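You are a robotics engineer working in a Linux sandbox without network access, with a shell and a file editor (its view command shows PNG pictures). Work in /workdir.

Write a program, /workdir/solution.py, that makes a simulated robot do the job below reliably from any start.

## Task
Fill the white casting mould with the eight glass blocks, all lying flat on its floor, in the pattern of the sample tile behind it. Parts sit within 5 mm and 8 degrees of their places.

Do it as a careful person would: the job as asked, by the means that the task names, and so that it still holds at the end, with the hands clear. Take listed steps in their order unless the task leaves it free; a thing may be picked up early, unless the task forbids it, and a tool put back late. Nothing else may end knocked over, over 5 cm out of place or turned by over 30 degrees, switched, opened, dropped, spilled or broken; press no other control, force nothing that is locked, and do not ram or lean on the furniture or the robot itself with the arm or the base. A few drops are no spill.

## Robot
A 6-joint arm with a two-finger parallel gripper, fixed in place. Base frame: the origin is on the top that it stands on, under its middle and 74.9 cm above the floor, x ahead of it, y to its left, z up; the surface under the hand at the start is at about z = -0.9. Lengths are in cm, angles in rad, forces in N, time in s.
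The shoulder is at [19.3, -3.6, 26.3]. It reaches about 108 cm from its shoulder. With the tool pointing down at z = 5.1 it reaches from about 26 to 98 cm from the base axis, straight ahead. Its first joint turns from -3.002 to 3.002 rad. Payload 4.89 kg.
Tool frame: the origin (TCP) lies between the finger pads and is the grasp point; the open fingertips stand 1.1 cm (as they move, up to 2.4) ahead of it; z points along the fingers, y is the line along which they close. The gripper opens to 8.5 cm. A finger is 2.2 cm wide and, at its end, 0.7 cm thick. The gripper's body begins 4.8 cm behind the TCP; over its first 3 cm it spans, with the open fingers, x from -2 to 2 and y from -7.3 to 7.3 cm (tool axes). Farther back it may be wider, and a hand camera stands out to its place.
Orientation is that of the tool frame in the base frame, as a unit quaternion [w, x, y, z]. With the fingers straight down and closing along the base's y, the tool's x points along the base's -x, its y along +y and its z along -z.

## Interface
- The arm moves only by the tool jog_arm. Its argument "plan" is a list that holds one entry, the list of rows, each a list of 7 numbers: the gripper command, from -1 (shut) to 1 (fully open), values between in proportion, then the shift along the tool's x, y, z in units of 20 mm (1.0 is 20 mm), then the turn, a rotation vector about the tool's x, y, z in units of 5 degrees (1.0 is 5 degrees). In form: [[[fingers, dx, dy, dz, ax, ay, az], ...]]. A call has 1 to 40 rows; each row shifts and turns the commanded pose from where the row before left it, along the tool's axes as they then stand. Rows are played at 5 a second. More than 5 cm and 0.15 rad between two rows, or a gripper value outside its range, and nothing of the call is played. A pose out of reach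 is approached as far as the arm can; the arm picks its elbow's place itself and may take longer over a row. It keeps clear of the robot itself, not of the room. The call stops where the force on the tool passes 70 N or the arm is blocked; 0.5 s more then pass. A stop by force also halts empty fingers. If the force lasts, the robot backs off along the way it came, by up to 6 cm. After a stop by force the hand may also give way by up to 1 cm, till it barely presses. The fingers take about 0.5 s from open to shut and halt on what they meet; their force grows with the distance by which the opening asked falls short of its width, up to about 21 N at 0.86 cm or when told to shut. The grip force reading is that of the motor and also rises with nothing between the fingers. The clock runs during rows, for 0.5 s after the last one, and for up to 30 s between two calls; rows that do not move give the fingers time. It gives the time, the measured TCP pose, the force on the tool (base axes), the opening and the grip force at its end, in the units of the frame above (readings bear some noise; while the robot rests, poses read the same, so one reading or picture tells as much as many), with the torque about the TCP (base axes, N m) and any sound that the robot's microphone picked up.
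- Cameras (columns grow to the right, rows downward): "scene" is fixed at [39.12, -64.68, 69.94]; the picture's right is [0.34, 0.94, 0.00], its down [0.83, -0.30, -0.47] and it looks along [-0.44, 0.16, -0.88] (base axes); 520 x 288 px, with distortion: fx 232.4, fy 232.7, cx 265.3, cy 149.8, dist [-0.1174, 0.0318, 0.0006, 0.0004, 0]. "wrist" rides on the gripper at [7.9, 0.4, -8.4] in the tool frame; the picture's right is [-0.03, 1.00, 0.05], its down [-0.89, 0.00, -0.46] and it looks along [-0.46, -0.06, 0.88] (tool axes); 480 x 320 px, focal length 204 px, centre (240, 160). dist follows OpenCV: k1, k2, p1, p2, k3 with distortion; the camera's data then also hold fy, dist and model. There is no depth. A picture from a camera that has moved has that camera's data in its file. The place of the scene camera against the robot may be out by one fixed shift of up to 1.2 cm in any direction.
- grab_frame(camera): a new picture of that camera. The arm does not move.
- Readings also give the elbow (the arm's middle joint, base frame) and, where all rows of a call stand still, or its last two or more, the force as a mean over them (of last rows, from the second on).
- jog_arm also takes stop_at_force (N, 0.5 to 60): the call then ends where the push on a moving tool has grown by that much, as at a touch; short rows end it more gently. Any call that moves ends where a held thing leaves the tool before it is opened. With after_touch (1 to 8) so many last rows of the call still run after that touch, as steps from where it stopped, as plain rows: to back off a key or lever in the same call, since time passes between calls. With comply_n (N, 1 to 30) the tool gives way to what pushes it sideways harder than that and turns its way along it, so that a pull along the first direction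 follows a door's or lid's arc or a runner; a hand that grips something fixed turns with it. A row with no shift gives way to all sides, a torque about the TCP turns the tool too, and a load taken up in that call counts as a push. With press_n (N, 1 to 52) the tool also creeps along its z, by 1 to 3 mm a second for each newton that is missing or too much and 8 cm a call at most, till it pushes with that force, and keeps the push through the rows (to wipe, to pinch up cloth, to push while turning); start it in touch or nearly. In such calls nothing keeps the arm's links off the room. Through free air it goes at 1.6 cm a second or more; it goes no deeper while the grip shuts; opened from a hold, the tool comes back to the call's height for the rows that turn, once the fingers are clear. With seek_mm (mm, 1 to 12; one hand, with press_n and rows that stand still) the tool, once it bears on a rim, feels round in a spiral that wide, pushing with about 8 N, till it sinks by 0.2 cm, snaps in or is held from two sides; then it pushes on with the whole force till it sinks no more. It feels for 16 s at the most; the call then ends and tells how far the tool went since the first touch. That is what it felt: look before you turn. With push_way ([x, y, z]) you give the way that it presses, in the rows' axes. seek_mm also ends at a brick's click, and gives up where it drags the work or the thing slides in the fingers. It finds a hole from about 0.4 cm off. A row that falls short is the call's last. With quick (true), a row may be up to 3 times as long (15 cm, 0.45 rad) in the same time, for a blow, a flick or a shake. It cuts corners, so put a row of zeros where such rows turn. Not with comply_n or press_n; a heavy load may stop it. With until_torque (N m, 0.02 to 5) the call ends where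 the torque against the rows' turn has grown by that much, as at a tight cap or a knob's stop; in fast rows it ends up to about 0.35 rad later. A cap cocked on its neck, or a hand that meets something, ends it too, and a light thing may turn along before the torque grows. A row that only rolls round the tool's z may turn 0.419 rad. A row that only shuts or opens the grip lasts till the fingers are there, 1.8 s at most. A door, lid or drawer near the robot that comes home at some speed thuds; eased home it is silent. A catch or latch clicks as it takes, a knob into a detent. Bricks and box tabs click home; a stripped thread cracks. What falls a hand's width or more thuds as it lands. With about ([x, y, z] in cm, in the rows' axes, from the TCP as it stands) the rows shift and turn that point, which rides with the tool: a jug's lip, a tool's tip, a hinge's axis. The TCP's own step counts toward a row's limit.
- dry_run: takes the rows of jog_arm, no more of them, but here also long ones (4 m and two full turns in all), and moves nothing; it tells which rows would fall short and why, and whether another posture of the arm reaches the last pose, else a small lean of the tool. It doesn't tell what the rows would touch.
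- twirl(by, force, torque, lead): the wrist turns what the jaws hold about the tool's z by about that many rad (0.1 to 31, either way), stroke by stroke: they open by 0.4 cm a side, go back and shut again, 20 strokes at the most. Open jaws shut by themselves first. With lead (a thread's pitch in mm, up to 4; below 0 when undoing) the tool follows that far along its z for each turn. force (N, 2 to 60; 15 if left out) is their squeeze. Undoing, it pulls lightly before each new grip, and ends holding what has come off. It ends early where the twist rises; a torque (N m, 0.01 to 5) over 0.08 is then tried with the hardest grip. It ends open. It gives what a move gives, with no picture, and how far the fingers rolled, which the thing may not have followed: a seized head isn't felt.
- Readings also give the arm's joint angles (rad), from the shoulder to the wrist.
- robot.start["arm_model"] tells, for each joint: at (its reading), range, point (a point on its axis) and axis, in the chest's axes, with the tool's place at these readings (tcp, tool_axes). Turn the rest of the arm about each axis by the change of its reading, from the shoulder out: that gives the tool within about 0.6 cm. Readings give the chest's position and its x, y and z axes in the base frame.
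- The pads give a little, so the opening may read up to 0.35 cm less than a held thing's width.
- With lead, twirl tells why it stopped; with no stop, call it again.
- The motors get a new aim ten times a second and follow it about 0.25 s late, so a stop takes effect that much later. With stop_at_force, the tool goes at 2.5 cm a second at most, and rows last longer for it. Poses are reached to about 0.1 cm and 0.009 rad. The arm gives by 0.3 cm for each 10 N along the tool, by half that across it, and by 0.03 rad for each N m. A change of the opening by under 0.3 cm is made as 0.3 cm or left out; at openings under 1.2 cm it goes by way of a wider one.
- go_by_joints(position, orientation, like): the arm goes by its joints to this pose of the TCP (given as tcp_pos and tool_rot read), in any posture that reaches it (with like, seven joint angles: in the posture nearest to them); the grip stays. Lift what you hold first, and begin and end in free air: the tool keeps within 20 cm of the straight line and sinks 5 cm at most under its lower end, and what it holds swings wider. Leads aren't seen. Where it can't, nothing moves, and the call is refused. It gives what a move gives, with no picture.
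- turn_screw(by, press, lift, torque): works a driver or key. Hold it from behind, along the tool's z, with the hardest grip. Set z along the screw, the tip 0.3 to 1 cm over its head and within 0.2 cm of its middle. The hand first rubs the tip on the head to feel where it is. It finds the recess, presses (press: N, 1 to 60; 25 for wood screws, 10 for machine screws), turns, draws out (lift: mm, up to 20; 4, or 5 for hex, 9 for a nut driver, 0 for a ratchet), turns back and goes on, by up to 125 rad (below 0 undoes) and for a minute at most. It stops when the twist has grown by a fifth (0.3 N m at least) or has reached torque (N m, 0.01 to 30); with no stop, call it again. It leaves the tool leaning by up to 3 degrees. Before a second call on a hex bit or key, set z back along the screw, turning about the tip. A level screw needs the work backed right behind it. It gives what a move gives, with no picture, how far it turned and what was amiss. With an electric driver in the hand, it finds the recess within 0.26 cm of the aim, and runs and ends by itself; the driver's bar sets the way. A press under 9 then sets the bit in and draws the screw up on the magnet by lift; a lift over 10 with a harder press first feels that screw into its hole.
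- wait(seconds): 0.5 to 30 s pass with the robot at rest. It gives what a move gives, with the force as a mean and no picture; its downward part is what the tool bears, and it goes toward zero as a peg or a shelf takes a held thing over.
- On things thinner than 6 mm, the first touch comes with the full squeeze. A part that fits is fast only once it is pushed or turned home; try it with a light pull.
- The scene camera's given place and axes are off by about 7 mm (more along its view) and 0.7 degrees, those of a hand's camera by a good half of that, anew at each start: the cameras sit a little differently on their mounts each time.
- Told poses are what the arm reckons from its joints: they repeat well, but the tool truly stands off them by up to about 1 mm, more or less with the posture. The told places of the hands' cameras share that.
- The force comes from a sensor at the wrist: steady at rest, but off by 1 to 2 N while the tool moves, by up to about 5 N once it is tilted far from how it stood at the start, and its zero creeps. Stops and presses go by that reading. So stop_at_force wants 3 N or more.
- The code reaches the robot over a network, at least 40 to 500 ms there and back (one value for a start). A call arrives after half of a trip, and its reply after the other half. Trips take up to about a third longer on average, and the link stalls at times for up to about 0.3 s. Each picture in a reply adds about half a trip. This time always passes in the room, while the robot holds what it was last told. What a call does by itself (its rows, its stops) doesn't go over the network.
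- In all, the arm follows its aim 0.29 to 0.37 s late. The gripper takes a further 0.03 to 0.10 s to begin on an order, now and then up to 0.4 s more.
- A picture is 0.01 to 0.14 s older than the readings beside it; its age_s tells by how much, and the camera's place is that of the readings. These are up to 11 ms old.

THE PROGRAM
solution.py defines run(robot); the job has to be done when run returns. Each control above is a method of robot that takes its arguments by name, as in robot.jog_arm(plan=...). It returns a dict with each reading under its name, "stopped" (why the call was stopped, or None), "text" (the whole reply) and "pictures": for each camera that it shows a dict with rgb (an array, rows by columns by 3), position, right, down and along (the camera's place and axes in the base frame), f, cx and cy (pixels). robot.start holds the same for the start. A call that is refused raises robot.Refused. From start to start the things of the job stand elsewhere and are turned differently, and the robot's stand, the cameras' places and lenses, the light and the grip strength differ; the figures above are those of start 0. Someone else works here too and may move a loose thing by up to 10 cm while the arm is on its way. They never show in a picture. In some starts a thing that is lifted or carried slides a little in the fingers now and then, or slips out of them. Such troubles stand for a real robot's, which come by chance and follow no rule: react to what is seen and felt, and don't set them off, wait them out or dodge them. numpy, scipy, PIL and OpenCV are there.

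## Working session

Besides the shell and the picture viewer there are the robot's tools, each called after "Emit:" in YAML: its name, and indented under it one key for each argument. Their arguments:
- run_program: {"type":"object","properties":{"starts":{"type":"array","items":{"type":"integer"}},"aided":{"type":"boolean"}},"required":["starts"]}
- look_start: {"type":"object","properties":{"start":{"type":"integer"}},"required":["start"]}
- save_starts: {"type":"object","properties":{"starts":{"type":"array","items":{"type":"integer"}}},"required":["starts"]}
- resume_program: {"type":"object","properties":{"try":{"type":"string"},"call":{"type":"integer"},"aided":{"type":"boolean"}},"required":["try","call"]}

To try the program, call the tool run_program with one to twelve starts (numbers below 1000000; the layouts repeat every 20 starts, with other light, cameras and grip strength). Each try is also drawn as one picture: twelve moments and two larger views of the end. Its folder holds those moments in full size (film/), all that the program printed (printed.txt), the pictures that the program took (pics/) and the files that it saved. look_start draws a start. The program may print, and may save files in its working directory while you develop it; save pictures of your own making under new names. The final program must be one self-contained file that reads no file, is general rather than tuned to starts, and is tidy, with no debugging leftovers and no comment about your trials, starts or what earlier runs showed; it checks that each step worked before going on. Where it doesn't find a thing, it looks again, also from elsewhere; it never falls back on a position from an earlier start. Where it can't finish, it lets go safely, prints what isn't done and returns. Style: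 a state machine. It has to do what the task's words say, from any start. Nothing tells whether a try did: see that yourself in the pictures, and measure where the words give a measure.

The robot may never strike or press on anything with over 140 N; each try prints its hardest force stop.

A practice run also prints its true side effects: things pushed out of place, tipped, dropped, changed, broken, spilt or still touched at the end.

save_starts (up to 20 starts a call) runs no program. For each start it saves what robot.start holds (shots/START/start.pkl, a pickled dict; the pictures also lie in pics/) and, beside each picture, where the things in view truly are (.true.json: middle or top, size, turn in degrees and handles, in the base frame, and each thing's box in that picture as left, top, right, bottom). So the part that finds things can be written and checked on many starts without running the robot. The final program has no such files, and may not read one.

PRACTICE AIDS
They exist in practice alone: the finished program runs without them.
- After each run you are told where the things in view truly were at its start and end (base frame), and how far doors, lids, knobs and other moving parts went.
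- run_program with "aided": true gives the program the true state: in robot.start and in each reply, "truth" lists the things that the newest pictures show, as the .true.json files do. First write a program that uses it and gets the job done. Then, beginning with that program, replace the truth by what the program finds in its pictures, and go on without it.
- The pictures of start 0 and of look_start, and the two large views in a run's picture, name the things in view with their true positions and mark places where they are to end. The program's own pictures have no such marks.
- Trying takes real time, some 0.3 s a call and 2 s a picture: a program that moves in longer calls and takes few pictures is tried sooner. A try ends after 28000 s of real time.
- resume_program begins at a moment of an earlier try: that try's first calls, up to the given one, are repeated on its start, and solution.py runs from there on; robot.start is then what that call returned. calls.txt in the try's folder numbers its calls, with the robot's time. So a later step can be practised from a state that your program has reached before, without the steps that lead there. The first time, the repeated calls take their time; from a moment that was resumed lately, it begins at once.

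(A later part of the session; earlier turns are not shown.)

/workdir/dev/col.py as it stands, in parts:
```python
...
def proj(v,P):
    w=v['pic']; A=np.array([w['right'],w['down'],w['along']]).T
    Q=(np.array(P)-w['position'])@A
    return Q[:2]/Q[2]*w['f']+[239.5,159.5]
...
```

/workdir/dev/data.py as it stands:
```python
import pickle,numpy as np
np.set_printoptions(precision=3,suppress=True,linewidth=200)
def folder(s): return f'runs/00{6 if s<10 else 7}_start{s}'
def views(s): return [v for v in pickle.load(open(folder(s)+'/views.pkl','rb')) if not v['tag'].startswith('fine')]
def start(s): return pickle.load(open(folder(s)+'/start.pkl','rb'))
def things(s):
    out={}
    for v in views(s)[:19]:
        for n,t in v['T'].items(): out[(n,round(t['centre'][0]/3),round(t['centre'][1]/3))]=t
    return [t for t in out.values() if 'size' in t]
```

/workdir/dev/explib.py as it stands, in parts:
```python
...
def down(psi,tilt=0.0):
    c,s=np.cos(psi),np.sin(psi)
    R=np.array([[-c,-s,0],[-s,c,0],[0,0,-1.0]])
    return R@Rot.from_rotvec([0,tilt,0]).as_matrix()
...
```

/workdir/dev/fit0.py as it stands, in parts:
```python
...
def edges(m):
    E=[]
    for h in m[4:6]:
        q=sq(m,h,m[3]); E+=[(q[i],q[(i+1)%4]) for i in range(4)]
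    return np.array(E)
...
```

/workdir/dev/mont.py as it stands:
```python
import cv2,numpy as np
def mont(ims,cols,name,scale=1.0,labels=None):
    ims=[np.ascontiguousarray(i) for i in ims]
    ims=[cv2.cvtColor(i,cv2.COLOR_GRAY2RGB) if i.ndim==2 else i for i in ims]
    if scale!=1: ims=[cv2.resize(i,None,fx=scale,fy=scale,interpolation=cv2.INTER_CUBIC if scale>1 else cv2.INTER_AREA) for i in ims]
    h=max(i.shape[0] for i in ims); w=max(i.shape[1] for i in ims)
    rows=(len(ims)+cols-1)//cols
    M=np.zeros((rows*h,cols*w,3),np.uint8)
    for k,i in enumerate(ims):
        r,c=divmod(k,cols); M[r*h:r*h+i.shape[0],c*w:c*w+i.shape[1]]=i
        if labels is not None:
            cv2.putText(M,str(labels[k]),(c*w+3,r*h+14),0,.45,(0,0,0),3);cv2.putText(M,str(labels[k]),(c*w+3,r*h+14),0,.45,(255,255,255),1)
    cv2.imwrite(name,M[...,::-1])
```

View /workdir/v/a.png

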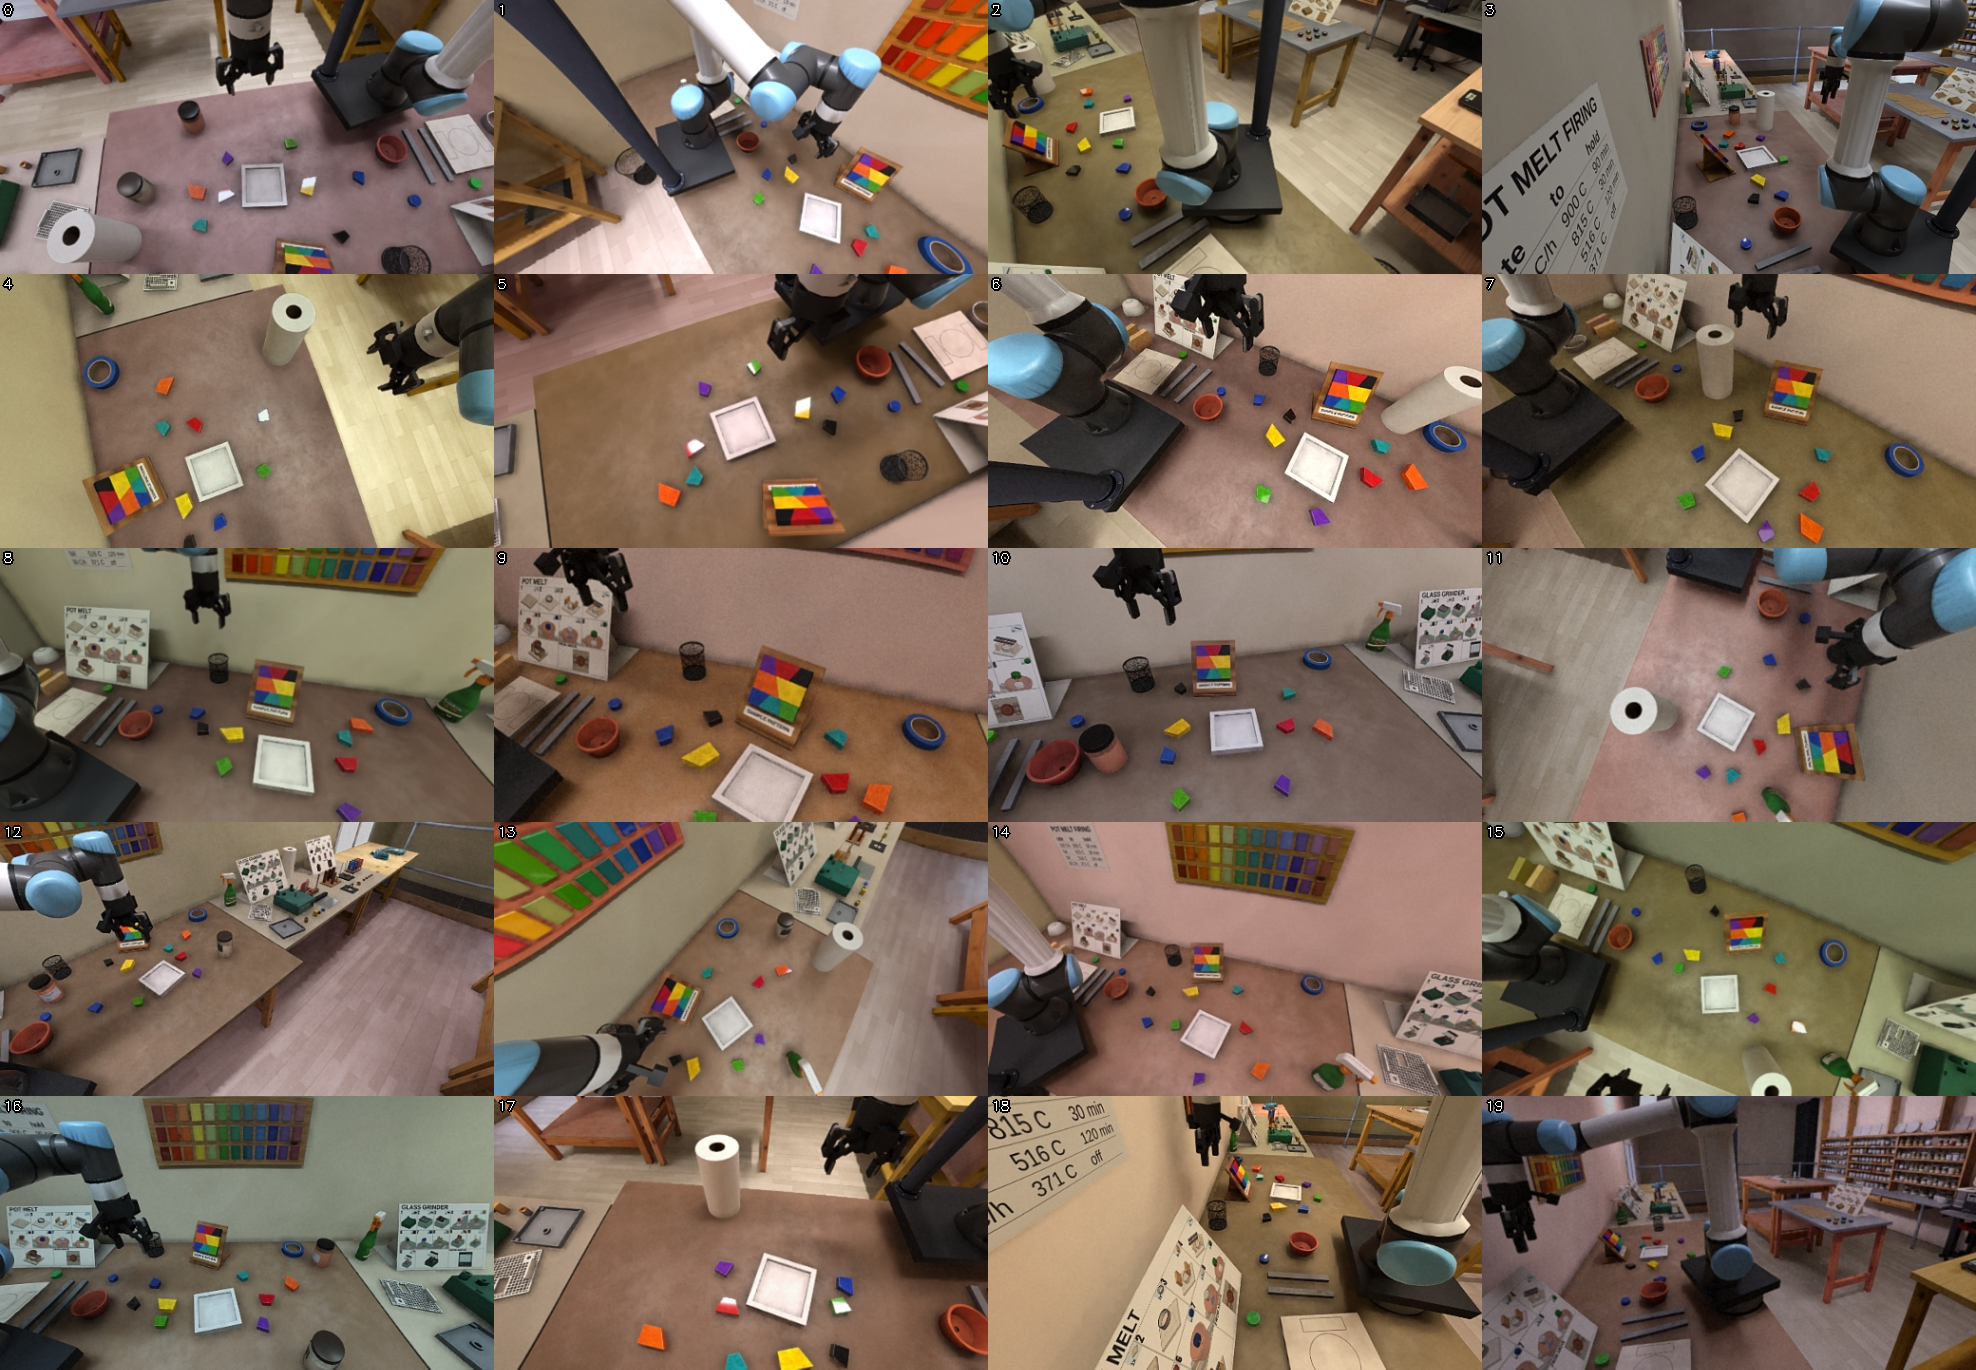

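```bash
mkdir -p /workdir/src; cd /workdir; cat > src/a_geom.py <<'EOF'
"""Fill the casting mould with the glass blocks, in the pattern of the sample tile.

Lengths are in cm and angles in rad, in the robot's base frame unless said otherwise.
"""
from dataclasses import dataclass, replace
from itertools import combinations, product

import cv2
import numpy as np
from scipy import ndimage
from scipy.optimize import least_squares
from scipy.spatial.transform import Rotation

# Proportions of the casting set, as fractions of the mould's outer side.
MOULD_HEIGHT = 0.158
MOULD_DEPTH = 0.066
MOULD_MOUTH = 0.829
MOULD_INSIDE = 0.803
PATTERN_SIDE = 0.790
BLOCK_HEIGHT = 0.145
MOULD_SIDES = np.arange(13.0, 18.1, 0.5)

# Hue (degrees) and least brightness (white is 1) of each kind of coloured glass.
GLASS = {"red": (356, 0.25), "orange": (18, 0.42), "yellow": (49, 0.38), "green": (100, 0.15),
         "teal": (178, 0.15), "blue": (226, 0.15), "purple": (269, 0.15)}
COLOURS = [*GLASS, "black"]

UP = np.array([0.0, 0.0, 1.0])
SQUARE = np.array([[-0.5, -0.5], [0.5, -0.5], [0.5, 0.5], [-0.5, 0.5]])


# ---------------------------------------------------------------- geometry

def turn(vector):
    return cv2.Rodrigues(np.array(vector, float))[0]


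def turn_vector(rot):
    return Rotation.from_matrix(rot).as_rotvec()


def wrap(angle, period=2 * np.pi):
    return (angle + period / 2) % period - period / 2


def toward(angle):
    return np.array([np.cos(angle), np.sin(angle), 0.0])


def bearing(vector):
    return np.arctan2(vector[1], vector[0])


def length(vector):
    return np.linalg.norm(vector, axis=-1)


def unit(vector):
    return vector / np.maximum(length(vector), 1e-9)[..., None]


def at_height(point, z):
    return np.array([point[0], point[1], z], float)


def side_lines(outline):
    """Outward normals and offsets of the sides of an anticlockwise convex outline."""
    along = unit(np.roll(outline, -1, 0) - outline)
    normals = np.c_[along[:, 1], -along[:, 0]]
    return normals, (normals * outline).sum(1)


def outline_of(normals, offsets):
    return np.array([np.linalg.solve(normals[[i - 1, i]], offsets[[i - 1, i]]) for i in range(len(normals))])


def hull(points):
    return cv2.convexHull(np.ascontiguousarray(points, np.float32))[:, 0].astype(float)


def centroid(outline):
    m = cv2.moments(outline.astype(np.float32).reshape(-1, 1, 2))
    return np.array([m["m10"], m["m01"]]) / m["m00"]


def gap(first, second):
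    """Room between two convex outlines; below zero where they overlap."""
    def beyond(a, b):
        normals, offsets = side_lines(a)
        return ((b @ normals.T).min(0) - offsets).max()
    return max(beyond(first, second), beyond(second, first))


@dataclass(eq=False)
class Solid:
    """A convex prism: its outline and height, and the pose of its middle."""
    outline: np.ndarray
    height: float
    pos: np.ndarray
    rot: np.ndarray

    @property
    def yaw(self):
        return bearing(self.rot[:, 0])

    @property
    def tilt(self):
        return np.arccos(np.clip(self.rot[2, 2], -1, 1))

    @property
    def side(self):
        return np.ptp(self.outline[:, 1])

    @property
    def top(self):
        return self.corners()[:, 2].max()

    @property
    def bottom(self):
        return self.corners()[:, 2].min()

    def face(self, level=0.5, scale=1.0):
        z = np.full(len(self.outline), level * self.height)
        return np.column_stack([self.outline * scale, z]) @ self.rot.T + self.pos

    def corners(self):
        return np.vstack([self.face(0.5), self.face(-0.5)])

    def footprint(self):
        return hull(self.corners()[:, :2])

    def moved(self, shift, twist=(0, 0, 0)):
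        return replace(self, pos=self.pos + shift, rot=self.rot @ turn(twist))

    def carried(self, pos, rot):
        """This solid, given in a frame at pos and rot, in that frame's parent."""
        return replace(self, pos=pos + rot @ self.pos, rot=rot @ self.rot)

    def relative(self, pos, rot):
        return self.carried(-rot.T @ pos, rot.T)

    def grown(self, margin):
        normals, offsets = side_lines(self.outline)
        return replace(self, outline=outline_of(normals, offsets + margin), height=self.height + 2 * margin)

    def planes(self):
        """Normals and offsets of the sides, the top and the bottom."""
        normals, offsets = side_lines(self.outline)
        normals = np.vstack([np.c_[normals, 0 * offsets], UP, -UP]) @ self.rot.T
        return normals, np.r_[offsets, self.height / 2, self.height / 2] + normals @ self.pos

    def edges_seen(self, eye):
        """Corner pairs of the edges that face the eye, and which of them form the silhouette."""
        normals, offsets = self.planes()
        facing = (normals @ eye > offsets).astype(int)
        n = len(self.outline)
        i = np.arange(n)
        pairs = np.vstack([np.c_[i, (i + 1) % n], np.c_[i, (i + 1) % n] + n, np.c_[i, i + n]])
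        faces = np.r_[facing[i] + facing[n], facing[i] + facing[n + 1], facing[i] + facing[(i - 1) % n]]
        return pairs[faces > 0], faces[faces > 0] == 1

    def hides(self, eye, points):
        normals, offsets = self.planes()
        rate = (points - eye) @ normals.T + 1e-12
        crossing = (offsets - normals @ eye) / rate
        enter = np.where(rate < 0, crossing, 0).max(-1)
        return enter < np.where(rate > 0, crossing, 1).min(-1)


def box(low, high):
    low, high = np.minimum(low, high), np.maximum(low, high)
    return Solid(SQUARE * (high - low)[:2], high[2] - low[2], (low + high) / 2, np.eye(3))


def mould_solid(x, y, yaw, rim, side):
    height = MOULD_HEIGHT * side
    return Solid(SQUARE * side, height, np.array([x, y, rim - height / 2]), turn(yaw * UP))


def fingertip(opening):
    """How far the fingertips stand ahead of the TCP: they swing on parallel links."""
    return np.sqrt(5.7 ** 2 - (opening / 2 - 0.6) ** 2) - 3.26


def finger_solids(opening):
    """The two pads, then the links behind them and the palm, in the tool frame."""
    half, tip = opening / 2, fingertip(opening)
    pads = [box([-1.1, s * half, tip - 3.8], [1.1, s * (half + 0.75), tip]) for s in (1, -1)]
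    links = [box([-1.6, s * half, -6.0], [1.6, s * (half + 3.4), tip - 3.4]) for s in (1, -1)]
    return pads + links + [box([-2.0, -7.3, -7.8], [2.0, 7.3, -4.4])]

EOF
cat > src/b_view.py <<'EOF'

# ---------------------------------------------------------------- pictures

class Camera:
    """What has been learnt about a camera: the error of its mount, and how it shows white."""

    def __init__(self):
        self.error = np.zeros(6)
        self.white = np.full(3, 215.0, np.float32)


class View:
    """One picture, with the place it was taken from and the hand that stands in it."""

    def __init__(self, picture, camera, hand=()):
        self.rgb = np.asarray(picture["rgb"], np.float32)
        self.camera = camera
        self.hand = list(hand)
        self.told_eye = np.array(picture["position"], float)
        self.told_axes = np.array([picture["right"], picture["down"], picture["along"]], float).T
        self.focal = np.array([picture["f"], picture.get("fy", picture["f"])])
        self.middle = np.array([picture["cx"], picture["cy"]]) - 0.5
        self.distortion = picture.get("dist")
        self.size = np.array(self.rgb.shape[1::-1])

    @property
    def eye(self):
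        return self.told_eye + self.told_axes @ self.camera.error[:3]

    @property
    def axes(self):
        return self.told_axes @ turn(self.camera.error[3:])

    def project(self, points):
        seen = (points - self.eye) @ self.axes
        flat = seen[..., :2] / np.maximum(seen[..., 2:], 0.05)
        if self.distortion is not None:
            r2 = np.minimum((flat ** 2).sum(-1, keepdims=True), 3.0)
            flat = flat * (1 + self.distortion[0] * r2 + self.distortion[1] * r2 ** 2)
        return flat * self.focal + self.middle

    def rays(self, pixels):
        flat = (pixels - self.middle) / self.focal
        return unit(np.concatenate([flat, np.ones_like(flat[..., :1])], -1) @ self.axes.T)

    def covers(self, pixels, border=0):
        return ((pixels >= border) & (pixels <= self.size - 1 - border)).all(-1)

    def mask(self, solids, margin=0):
        mask = np.zeros(self.rgb.shape[:2], np.uint8)
        for solid in solids:
            cv2.fillConvexPoly(mask, np.round(hull(self.project(solid.corners())) * 16).astype(np.int32), 1, shift=4)
        return cv2.dilate(mask, np.ones((2 * margin + 1,) * 2, np.uint8)) > 0

    def sample(self, image, points, blockers=()):
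        """Values of an image of this view at a grid of points; NaN where they are out of sight."""
        image = image.astype(np.float32)
        image[self.mask([*self.hand, *blockers], 4)] = np.nan
        return cv2.remap(image, self.project(points).astype(np.float32), None, cv2.INTER_LINEAR,
                         borderValue=(np.nan,) * 4)

    def hsv(self):
        return cv2.split(cv2.cvtColor(cv2.GaussianBlur(self.rgb / self.camera.white, (0, 0), 0.6), cv2.COLOR_RGB2HSV))

    def glass(self, colour):
        """How much each pixel looks like glass of this colour, from 0 to 1."""
        hue, saturation, value = self.hsv()
        if colour == "black":
            return ramp(value, 0.30, 0.20) * ramp(saturation * value, 0.13, 0.08)
        wanted, darkest = GLASS[colour]
        room = min(abs(wrap(other - wanted, 360)) for other, _ in GLASS.values() if other != wanted)
        return (ramp(np.abs(wrap(hue - wanted, 360)), 0.65 * room, 0.35 * room)
                * ramp(saturation, 0.42, 0.56) * ramp(value, darkest - 0.05, darkest + 0.05))

    def whiteness(self):
        """How much each pixel stands out as white from the table, from 0 to 1."""
        level = (self.rgb / self.camera.white).min(2)
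        table = np.percentile(level[~self.mask(self.hand, 4)], 40)
        return ramp(level / table, 1.15, 1.7)


def ramp(values, zero, one):
    return np.clip((values - zero) / (one - zero), 0, 1)


def grid(centre, radius, step, across=(1, 0, 0), down=(0, 1, 0)):
    """A square of points round a centre, by rows and columns."""
    ticks = np.arange(-round(radius / step), round(radius / step) + 1) * step
    return centre + ticks[None, :, None] * np.array(across) + ticks[:, None, None] * np.array(down)


def stencil(outline, step, radius):
    """An outline about the origin, drawn with soft edges on such a square of points."""
    cells = 2 * round(radius / step) + 1
    fine = np.zeros((4 * cells, 4 * cells), np.float32)
    cv2.fillConvexPoly(fine, np.round((outline / step + cells / 2) * 4 - 0.5).astype(np.int32), 1)
    return cv2.resize(fine, (cells, cells), interpolation=cv2.INTER_AREA)


def match(evidence, inside, around):
    """For each place, the mean evidence under one stencil less that under another."""
    kernel = inside / inside.sum() - around / around.sum()
    return cv2.filter2D(np.nan_to_num(evidence - 0.5).astype(np.float32), -1, kernel, borderType=cv2.BORDER_CONSTANT)


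def find_edges(view, segments, reach, blockers):
    """Look across each segment, at many places, for the picture's nearest strong edge.

    Gives the pixels found, which of the places are in sight and which of them show an edge.
    """
    share = np.linspace(0.1, 0.9, 16)[None, :, None]
    points = segments[:, :1] * (1 - share) + segments[:, 1:] * share
    pixels = view.project(points)
    along = unit(pixels[:, -1] - pixels[:, 0])[:, None, None]
    normal = along[..., ::-1] * [1, -1]
    steps = np.arange(-reach - 0.75, reach + 0.8, 0.25)
    lines = pixels[:, :, None] + steps[:, None] * normal
    profile = np.mean([cv2.remap(view.rgb, (lines + shift * along).reshape(-1, len(steps), 2).astype(np.float32),
                                 None, cv2.INTER_CUBIC, borderMode=cv2.BORDER_REPLICATE) for shift in (-1, 0, 1)], 0)
    strength = length(profile[:, 6:] - profile[:, :-6])
    steps = steps[4:-4]
    before, here, after = strength[:, :-2], strength[:, 1:-1], strength[:, 2:]
    peaks = np.where((here >= before) & (here > after) & (here > 9), here, 0)
    best = np.arange(len(peaks)), (np.sqrt(peaks) * np.exp(-(steps / reach) ** 2)).argmax(1)
    bend = np.minimum(before[best] - 2 * here[best] + after[best], -1e-6)
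    offset = steps[best[1]] + 0.25 * np.clip(0.5 * (before[best] - after[best]) / bend, -1, 1)
    in_sight = view.covers(pixels, 3) & (length(pixels[:, -1] - pixels[:, 0]) > 4)[:, None]
    for solid in [*view.hand, *blockers]:
        in_sight &= ~solid.grown(0.2).hides(view.eye, points)
    found = pixels + offset.reshape(*in_sight.shape, 1) * normal[:, 0]
    return found, in_sight, in_sight & (peaks[best] > 0).reshape(in_sight.shape)


def fit_edges(views, corners, edges, guess, spread, reaches, blockers=()):
    """Fit a wire model to the edges in the views.

    corners(x) gives the model's corners for the parameters x; edges(x, view) gives the corner pairs
    that the view sees and which of them must show. spread is how far each parameter may be from
    the guess (0 holds it). Gives the parameters and, by view, the share of those edges that showed.
    """
    guess, spread = np.array(guess, float), np.array(spread, float)
    basis = np.diag(spread)[spread > 0]
    change = np.zeros(len(basis))

    def misses(points, view, pairs, found):
        ends = view.project(points)[pairs]
        along = unit(ends[:, 1] - ends[:, 0])
        return ((found - ends[:, :1]) * (along[:, None, ::-1] * [1, -1])).sum(-1)

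    def observe(reach):
        x = guess + change @ basis
        points = corners(x)
        for view in views:
            pairs, needed = edges(x, view)
            found, in_sight, shown = find_edges(view, points[pairs], reach, blockers)
            weight = np.minimum(length(np.diff(view.project(points)[pairs], axis=1)) / 40, 1)
            yield view, pairs, found, shown, np.sqrt(weight) * (0.5 + 0.5 * needed[:, None]), \
                weight * in_sight * needed[:, None]

    def residuals(trial, sightings):
        points = corners(guess + trial @ basis)
        return np.concatenate([0.5 * trial] + [(weight * misses(points, view, pairs, found))[shown]
                                               for view, pairs, found, shown, weight, _ in sightings])

    for reach in reaches:
        change = least_squares(residuals, change, args=(list(observe(reach)),), loss="cauchy",
                               f_scale=reach / 4, x_scale="jac", ftol=1e-4, max_nfev=25).x
    x = guess + change @ basis
    support = [(due * (shown & (np.abs(misses(corners(x), view, pairs, found)) < 1.0))).sum() / max(due.sum(), 16)
               for view, pairs, found, shown, _, due in observe(2.5)]
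    return x, np.array(support)

EOF
cat > src/c_mould.py <<'EOF'

# ---------------------------------------------------------------- the mould

MOUTH_EDGES = np.array([[8, 9], [9, 10], [10, 11], [11, 8]])


def mould_numbers(mould):
    return [*mould.pos[:2], mould.yaw, mould.top, mould.side]


def mould_corners(x):
    mould = mould_solid(*x[:5])
    return np.vstack([mould.corners(), mould.face(scale=MOULD_MOUTH)])


def mould_edges(x, view):
    pairs, silhouette = mould_solid(*x[:5]).edges_seen(view.eye)
    return np.vstack([pairs, MOUTH_EDGES]), np.r_[silhouette, [False] * 4]


def spot_moulds(view, centre, radius, sides, blockers=()):
    """White square rims in the view, within a radius of a point at rim height; the likeliest first."""
    step = 0.3
    points = grid(centre, radius + 10, step)
    evidence = view.sample(view.whiteness(), points, blockers)
    best = np.full(evidence.shape, -1.0)
    shape = np.zeros((*evidence.shape, 2))
    for yaw, side in product(np.radians(np.arange(0, 90, 5)), sides):
        square = SQUARE @ turn(yaw * UP)[:2, :2].T
        mouth, rim, beyond = (stencil(square * s, step, 0.85 * side) for s in (MOULD_MOUTH * side, side, side + 2))
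        score = match(evidence, rim - mouth, beyond - rim)
        shape[score > best] = yaw, side
        best = np.maximum(best, score)
    peaks = np.argwhere((best == ndimage.maximum_filter(best, 41)) & (best > 0.25))
    peaks = sorted(map(tuple, peaks), key=lambda peak: -best[peak])
    return [mould_solid(*points[peak][:2], shape[peak][0], centre[2], shape[peak][1]) for peak in peaks]


def fit_mould(views, mould, reaches=(6, 3, 2), resize=0.0, blockers=()):
    x, support = fit_edges(views, mould_corners, mould_edges, mould_numbers(mould),
                           [0.5, 0.5, 0.05, 0, resize], reaches, blockers)
    return mould_solid(*x), support.min()


def is_hollow(view, mould):
    """Whether the rim has an inner edge, which tells the mould from a plain slab."""
    _, in_sight, shown = find_edges(view, mould_corners(mould_numbers(mould))[MOUTH_EDGES], 2, ())
    return shown.sum() > max(24, 0.7 * in_sight.sum())


def calibrate(views, mould, rim_known):
    """Fit the mould and the error of the camera's mount together, to views from many sides."""
    camera = views[0].camera

    def corners(x):
        camera.error = x[5:]
        return mould_corners(x)

    spread = [1, 1, 0.1, 0 if rim_known else 2, 1] + [0.4] * 3 + [0.007] * 3
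    x, support = fit_edges(views, corners, mould_edges, [*mould_numbers(mould), *camera.error], spread,
                           (10, 6, 4, 2.5, 1.5, 1.5))
    camera.error = x[5:]
    return mould_solid(*x[:5]), support

EOF
cat > dev/lib.py <<'EOF'
import glob,sys,time
sys.path.insert(0,'/workdir/dev')
import data
from mont import mont
for f in sorted(glob.glob('/workdir/src/*.py')): exec(compile(open(f).read(),f,'exec'))
np.set_printoptions(precision=2,suppress=True,linewidth=200)
def mkview(v,cam):
    w=View(v['pic'],cam,[s.carried(v['p'],v['R']) for s in finger_solids(v['w'])]); w.tag=v['tag']; w.T=v['T']; w.p=v['p']; return w
def draw(view,solids,scale=2,col=(0,255,0),img=None,crop=None):
    im=cv2.resize(view.rgb.astype(np.uint8),None,fx=scale,fy=scale,interpolation=cv2.INTER_CUBIC) if img is None else img
    for s in solids:
        P=(view.project(s.corners())+.5)*scale-.5
        for a,b in s.edges_seen(view.eye)[0]:
            cv2.line(im,tuple(int(x) for x in np.round(P[a]*16)),tuple(int(x) for x in np.round(P[b]*16)),col,1,cv2.LINE_AA,4)
    if crop:
        c=(view.project(solids[0].pos)*scale); im=cv2.getRectSubPix(im,(crop,crop),(float(round(c[0])),float(round(c[1]))))
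    return im
EOF
cat > dev/t_mould.py <<'EOF'
from lib import *
import pickle
out={}
for s in range(20):
    t0=time.time()
    st=data.start(s); cam=Camera(); V=[mkview(v,cam) for v in data.views(s)]
    T=V[0].T['casting mould']
    sv=View(st['pictures']['scene'],Camera())
    c=spot_moulds(sv,np.array([30,-10,1.9]),70,[14,15.5,17])
    t1=time.time()
    d=[round(float(length(m.pos[:2]-T['centre'][:2])),1) for m in c][:4]
    m=spot_moulds(V[0],at_height(T['centre'],1.9),12,MOULD_SIDES)[0]
    m,q=fit_mould([V[0]],m,(4,2.5,2),resize=1)
    h=is_hollow(V[0],m)
    S=[v for v in V if v.tag in('m30','m30b','survey','sample','sample2')]
    m1,sup=calibrate(S,m,False); e1=cam.error.copy(); t2=time.time()
    rim=T['foot_top_z'][1]; dz=rim-m1.top
    C=[v for v in V if v.tag in('m9','m16','m18')]
    if s==3: C=C[1:]; m1=spot_moulds(C[0],at_height(m1.pos,m1.top),12,[m1.side])[0]
    cam.error[:3]+=C[0].told_axes.T@UP*dz
    m2,sup2=calibrate(C,m1.moved(dz*UP),True); T=V[-1].T['casting mould']
    print(s,d,round(q,2),h,'| dz',round(dz,2),round(m1.side,2),e1[:3],np.degrees(e1[3:]),np.median(sup).round(2),'|',m2.pos[:2]-T['centre'][:2],round(m2.side-T['size'][0],2),round(wrap(np.degrees(m2.yaw)-T['yaw'],90),1),cam.error[:3],np.degrees(cam.error[3:]),sup2.min().round(2),'t %.1f %.1f'%(t1-t0,t2-t1))
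    out[s]=(cam.error,mould_numbers(m2))
pickle.dump(out,open('dev/cal.pkl','wb'))
EOF
python dev/t_mould.py
```

```text
0 [0.3, 76.1, 75.4, 83.6] 1.0 True | dz 0.14 14.08 [ 0.06 -0.39 -0.77] [-0.24 -0.45 -0.13] 0.96 | [0.08 0.03] -0.01 -0.4 [ 0.13 -0.26 -0.9 ] [-0.21 -0.35 -0.08] 0.9 t 0.8 0.7
1 [0.8, 76.2, 48.1, 74.4] 1.0 True | dz 0.06 15.28 [-0.18  0.06  0.74] [-0.2   0.05 -0.24] 0.93 | [-0.02 -0.04] -0.03 -0.5 [-0.21  0.07  0.7 ] [-0.29  0.11 -0.21] 1.0 t 0.7 0.8
2 [0.8, 72.6, 38.3, 50.7] 1.0 True | dz -0.1 14.24 [-0.11  0.26  0.05] [0.   0.28 0.08] 0.95 | [ 0.05 -0.01] 0.04 -0.5 [-0.11  0.16  0.1 ] [0.05 0.39 0.17] 1.0 t 0.7 0.8
3 [1.3, 68.6, 49.7, 59.5] 1.0 True | dz 0.12 16.45 [-0.23  0.24 -0.72] [-0.28  0.24 -0.28] 0.9 | [ 0.09 -0.07] 0.06 0.2 [-0.22  0.3  -0.87] [-0.24  0.12 -0.39] 0.84 t 0.7 0.8
4 [0.2, 54.0, 57.2, 54.3] 1.0 True | dz -0.04 14.54 [-0.15  0.11  0.57] [-0.18  0.31 -0.09] 0.95 | [-0.03 -0.01] 0.03 -0.4 [-0.08  0.14  0.64] [-0.16  0.33 -0.12] 1.0 t 0.7 0.8
5 [1.0, 75.6, 76.1, 82.8] 1.0 True | dz -0.06 14.94 [-0.12  0.15 -0.24] [ 0.14 -0.06  0.27] 1.0 | [0.04 0.01] -0.06 -0.4 [-0.2   0.08 -0.22] [0.13 0.03 0.29] 0.92 t 0.7 0.8
6 [0.1, 83.5, 90.8, 102.6] 1.0 True | dz -0.18 15.81 [ 0.18 -0.23  0.58] [-0.25 -0.34  0.06] 0.94 | [-0.03 -0.01] 0.03 0.4 [ 0.13 -0.24  0.75] [-0.22 -0.24  0.09] 1.0 t 0.8 0.8
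7 [1.0, 77.5, 79.2, 87.7] 1.0 True | dz 1.05 14.13 [-0.18 -0.49  1.83] [-0.04 -0.3   0.15] 0.98 | [-0.02  0.04] 0.07 0.1 [-0.24 -0.07  0.81] [-0.01 -0.21  0.17] 1.0 t 0.7 0.8
8 [0.1, 78.5, 97.1, 85.7] 1.0 True | dz -0.0 15.88 [-0.21 -0.29 -0.24] [ 0.27 -0.09  0.21] 0.95 | [-0.05 -0.04] 0.06 0.2 [-0.21 -0.23 -0.23] [ 0.27 -0.1   0.25] 1.0 t 0.7 0.7
9 [0.7, 85.8, 82.9, 97.3] 1.0 True | dz 0.09 16.28 [-0.16  0.47  0.17] [-0.02  0.22 -0.16] 0.94 | [0.03 0.03] 0.1 -0.4 [-0.15  0.48  0.02] [-0.04  0.29 -0.17] 1.0 t 0.7 0.7
10 [0.8, 92.9, 72.9] 1.0 True | dz 0.05 14.05 [-0.58  0.26 -0.2 ] [-0.17  0.39  0.11] 1.0 | [ 0.03 -0.04] 0.03 0.0 [-0.47  0.34 -0.22] [-0.04  0.36  0.1 ] 1.0 t 0.7 0.8
11 [0.6, 31.8] 1.0 True | dz 0.0 14.32 [ 0.62  0.01 -0.38] [ 0.14 -0.38 -0.23] 0.83 | [-0.02  0.05] 0.02 0.0 [ 0.59  0.09 -0.33] [ 0.25 -0.41 -0.22] 1.0 t 0.7 0.8
12 [1.0, 66.5, 63.6, 36.4] 1.0 True | dz 0.26 15.09 [ 0.44 -0.55  0.36] [ 0.25 -0.17 -0.25] 0.89 | [-0.02  0.03] -0.02 -0.5 [ 0.39 -0.46  0.13] [ 0.09 -0.09 -0.18] 1.0 t 0.7 0.7
13 [0.6] 1.0 True | dz 0.07 14.57 [-0.23 -0.13 -0.73] [-0.17  0.22  0.69] 0.91 | [-0.   -0.05] 0.04 0.4 [-0.27 -0.16 -0.79] [-0.23  0.19  0.71] 1.0 t 0.7 0.7
14 [1.1, 100.7, 73.3, 117.4] 1.0 True | dz 1.07 14.64 [-0.24 -0.32  1.44] [ 0.01 -0.29 -0.46] 0.95 | [-0.06 -0.01] 0.02 -0.1 [-0.31  0.14  0.48] [ 0.04 -0.25 -0.41] 1.0 t 0.7 0.8
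15 [0.4, 76.6, 73.3, 105.5] 1.0 True | dz 0.01 14.46 [0.21 0.11 0.15] [ 0.41 -0.2   0.19] 0.83 | [-0.01 -0.01] 0.13 0.3 [ 0.18 -0.01  0.07] [ 0.16 -0.15  0.24] 1.0 t 0.7 0.8
16 [0.8, 76.4, 83.2, 93.5] 1.0 True | dz 0.03 14.67 [-0.14  0.12 -0.36] [-0.21  0.13  0.39] 0.91 | [-0.08  0.05] -0.01 -0.3 [-0.25  0.18 -0.39] [-0.13  0.22  0.42] 1.0 t 0.8 0.8
17 [0.6, 49.0, 64.6, 65.0] 1.0 True | dz 1.88 15.21 [ 0.08 -0.06  2.63] [-0.05  0.38  0.26] 0.91 | [0.04 0.06] 0.05 -0.3 [-0.05  0.7   0.83] [-0.01  0.45  0.32] 1.0 t 0.7 0.8
18 [0.8, 75.5, 75.0, 63.3] 1.0 True | dz 0.01 15.72 [-0.19 -0.3  -0.  ] [0.07 0.19 0.11] 0.94 | [ 0.02 -0.02] -0.0 -0.2 [-0.19 -0.32 -0.02] [0.06 0.25 0.17] 1.0 t 0.8 0.8
19 [4.2, 77.5, 111.7, 60.8] 1.0 True | dz 0.05 14.77 [-0.22  0.49  0.16] [-0.32 -0.02 -0.12] 0.82 | [-0.01 -0.03] 0.0 0.1 [-0.18  0.43  0.03] [-0.26 -0.13 -0.17] 1.0 t 0.7 0.8
```

```bash
cd /workdir; python - <<'EOF'
import re
s=open('src/b_view.py').read()
s=s.replace('''    def residuals(trial, sightings):
        points = corners(guess + trial @ basis)
        return np.concatenate([0.5 * trial] + [(weight * misses(points, view, pairs, found))[shown]
                                               for view, pairs, found, shown, weight, _ in sightings])

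    for reach in reaches:
        change = least_squares(residuals, change, args=(list(observe(reach)),), loss="cauchy",
                               f_scale=reach / 4, x_scale="jac", ftol=1e-4, max_nfev=25).x
''','''    def residuals(trial, sightings, scale):
        points = corners(guess + trial @ basis)
        return np.concatenate([0.5 * trial] + [(weight * soften(misses(points, view, pairs, found), scale))[shown]
                                               for view, pairs, found, shown, weight, _ in sightings])

    for reach in reaches:
        change = least_squares(residuals, change, args=(list(observe(reach)), reach / 4), ftol=1e-4, max_nfev=25).x
''')
s=s.replace('''def grid(''','''def soften(misses, scale):
    """Misses for a least-squares fit, with those far beyond the scale played down."""
    return np.sign(misses) * scale * np.sqrt(np.log1p((misses / scale) ** 2))


def grid(''')
open('src/b_view.py','w').write(s)
EOF
python dev/t_mould.py | cut -d'|' -f2,3 | awk '{print}' | sed 's/\[[^]]*\]//g' > /tmp/a.txt
sed -i 's/    strength = length(profile\[:, 6:\] - profile\[:, :-6\])/    profile = profile ** 2 \/ (2 * profile.mean((1, 2), keepdims=True) + 10)\n&/' src/b_view.py
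python dev/t_mould.py | cut -d'|' -f2,3 | sed 's/\[[^]]*\]//g' > /tmp/b.txt; paste /tmp/a.txt /tmp/b.txt
```

```text
 dz 0.16 14.08   0.96 |  -0.01 -0.4   0.91 t 0.8 0.9	 dz 0.16 14.06   0.96 |  -0.02 -0.4   0.81 t 0.9 0.9
 dz 0.05 15.28   0.93 |  -0.03 -0.5   1.0 t 0.8 0.8	 dz 0.05 15.24   0.92 |  -0.06 -0.5   0.98 t 0.9 0.9
 dz -0.06 14.23   0.95 |  0.04 -0.5   1.0 t 0.8 0.9	 dz -0.06 14.21   0.92 |  0.01 -0.5   1.0 t 0.9 0.9
 dz 0.14 16.45   0.91 |  0.06 0.2   0.85 t 0.8 0.9	 dz 0.1 16.4   0.84 |  0.02 0.2   0.8 t 0.8 0.9
 dz -0.05 14.54   0.95 |  0.03 -0.4   1.0 t 0.8 0.8	 dz -0.07 14.51   0.92 |  0.0 -0.4   1.0 t 0.8 0.9
 dz -0.06 14.94   1.0 |  -0.05 -0.4   0.92 t 0.7 0.8	 dz -0.08 14.91   1.0 |  -0.07 -0.4   0.69 t 0.8 0.8
 dz -0.19 15.8   0.93 |  0.03 0.4   1.0 t 0.8 0.8	 dz -0.18 15.76   0.95 |  -0.02 0.4   1.0 t 0.8 0.9
 dz -0.17 14.12   0.98 |  0.07 0.1   1.0 t 0.7 0.8	 dz -0.22 14.09   0.95 |  0.03 0.1   1.0 t 0.8 0.9
 dz -0.0 15.88   0.96 |  0.07 0.2   1.0 t 0.7 0.8	 dz -0.05 15.79   0.91 |  -0.03 0.2   1.0 t 0.8 0.9
 dz 0.08 16.28   0.94 |  0.1 -0.4   1.0 t 0.7 0.8	 dz 0.05 16.22   0.95 |  0.04 -0.4   1.0 t 0.8 0.9
 dz 0.04 14.04   0.97 |  0.03 0.0   1.0 t 0.7 0.8	 dz 0.03 14.02   0.97 |  0.0 0.0   1.0 t 0.9 0.9
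 dz 0.66 14.32   0.85 |  0.02 0.0   1.0 t 0.8 0.9	 dz 0.66 14.3   0.8 |  -0.0 0.0   1.0 t 0.8 0.9
 dz 0.14 15.09   0.89 |  -0.02 -0.5   1.0 t 0.8 0.9	 dz -0.01 15.05   0.88 |  -0.06 -0.5   1.0 t 0.8 0.9
 dz 0.08 14.57   0.93 |  0.05 0.4   1.0 t 0.7 0.9	 dz 0.08 14.55   0.89 |  0.02 0.4   1.0 t 0.8 0.9
 dz -0.31 14.64   0.95 |  0.02 -0.1   1.0 t 0.8 0.9	 dz -0.19 14.62   0.94 |  -0.01 -0.1   1.0 t 0.8 0.9
 dz 0.02 14.45   0.83 |  0.16 0.3   1.0 t 0.8 0.9	 dz -0.0 14.35   0.79 |  0.03 0.3   1.0 t 0.8 0.9
 dz 0.62 14.66   0.88 |  -0.01 -0.3   1.0 t 0.8 0.9	 dz 0.62 14.64   0.86 |  -0.03 -0.3   1.0 t 0.8 0.9
 dz -0.24 15.2   0.98 |  0.05 -0.3   1.0 t 0.8 0.9	 dz -0.29 15.17   0.96 |  0.01 -0.3   1.0 t 0.8 0.9
 dz 0.01 15.72   0.96 |  -0.0 -0.2   1.0 t 0.8 0.9	 dz -0.01 15.68   0.91 |  -0.04 -0.2   1.0 t 0.8 0.9
 dz 0.05 14.76   0.82 |  0.0 0.1   1.0 t 0.8 0.9	 dz 0.04 14.75   0.78 |  -0.02 0.1   1.0 t 0.8 0.9
```

```bash
cd /workdir; cat >> dev/lib.py <<'EOF'
import pickle
def load(s):
    e,x=pickle.load(open('/workdir/dev/cal.pkl','rb'))[s]
    cam=Camera(); cam.error=e; V=[mkview(v,cam) for v in data.views(s)]
    m=mould_solid(*x); T=V[0].T['casting mould']
    cam.white=np.nanmedian(V[0].sample(V[0].rgb,grid(at_height(T['centre'],1.),4,.5)).reshape(-1,3),0)
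    return V,m
EOF
cat > dev/t.py <<'EOF'
from lib import *
ims=[]
for s in (5,3):
    V,m=load(s)
    for v in V[-5:-1]:
        q=fit_mould([v],m)[1]; print(s,q)
        if q<.95: ims+=[draw(v,[],2),draw(v,[m]+v.hand,2)]
mont(ims[:4],2,'v/a.png')
EOF
python dev/t.py
```

```text
5 0.8814758761783047
5 0.9612669344969912
5 1.0
5 0.9175763367868557
3 1.0
3 1.0
3 1.0
3 1.0
```

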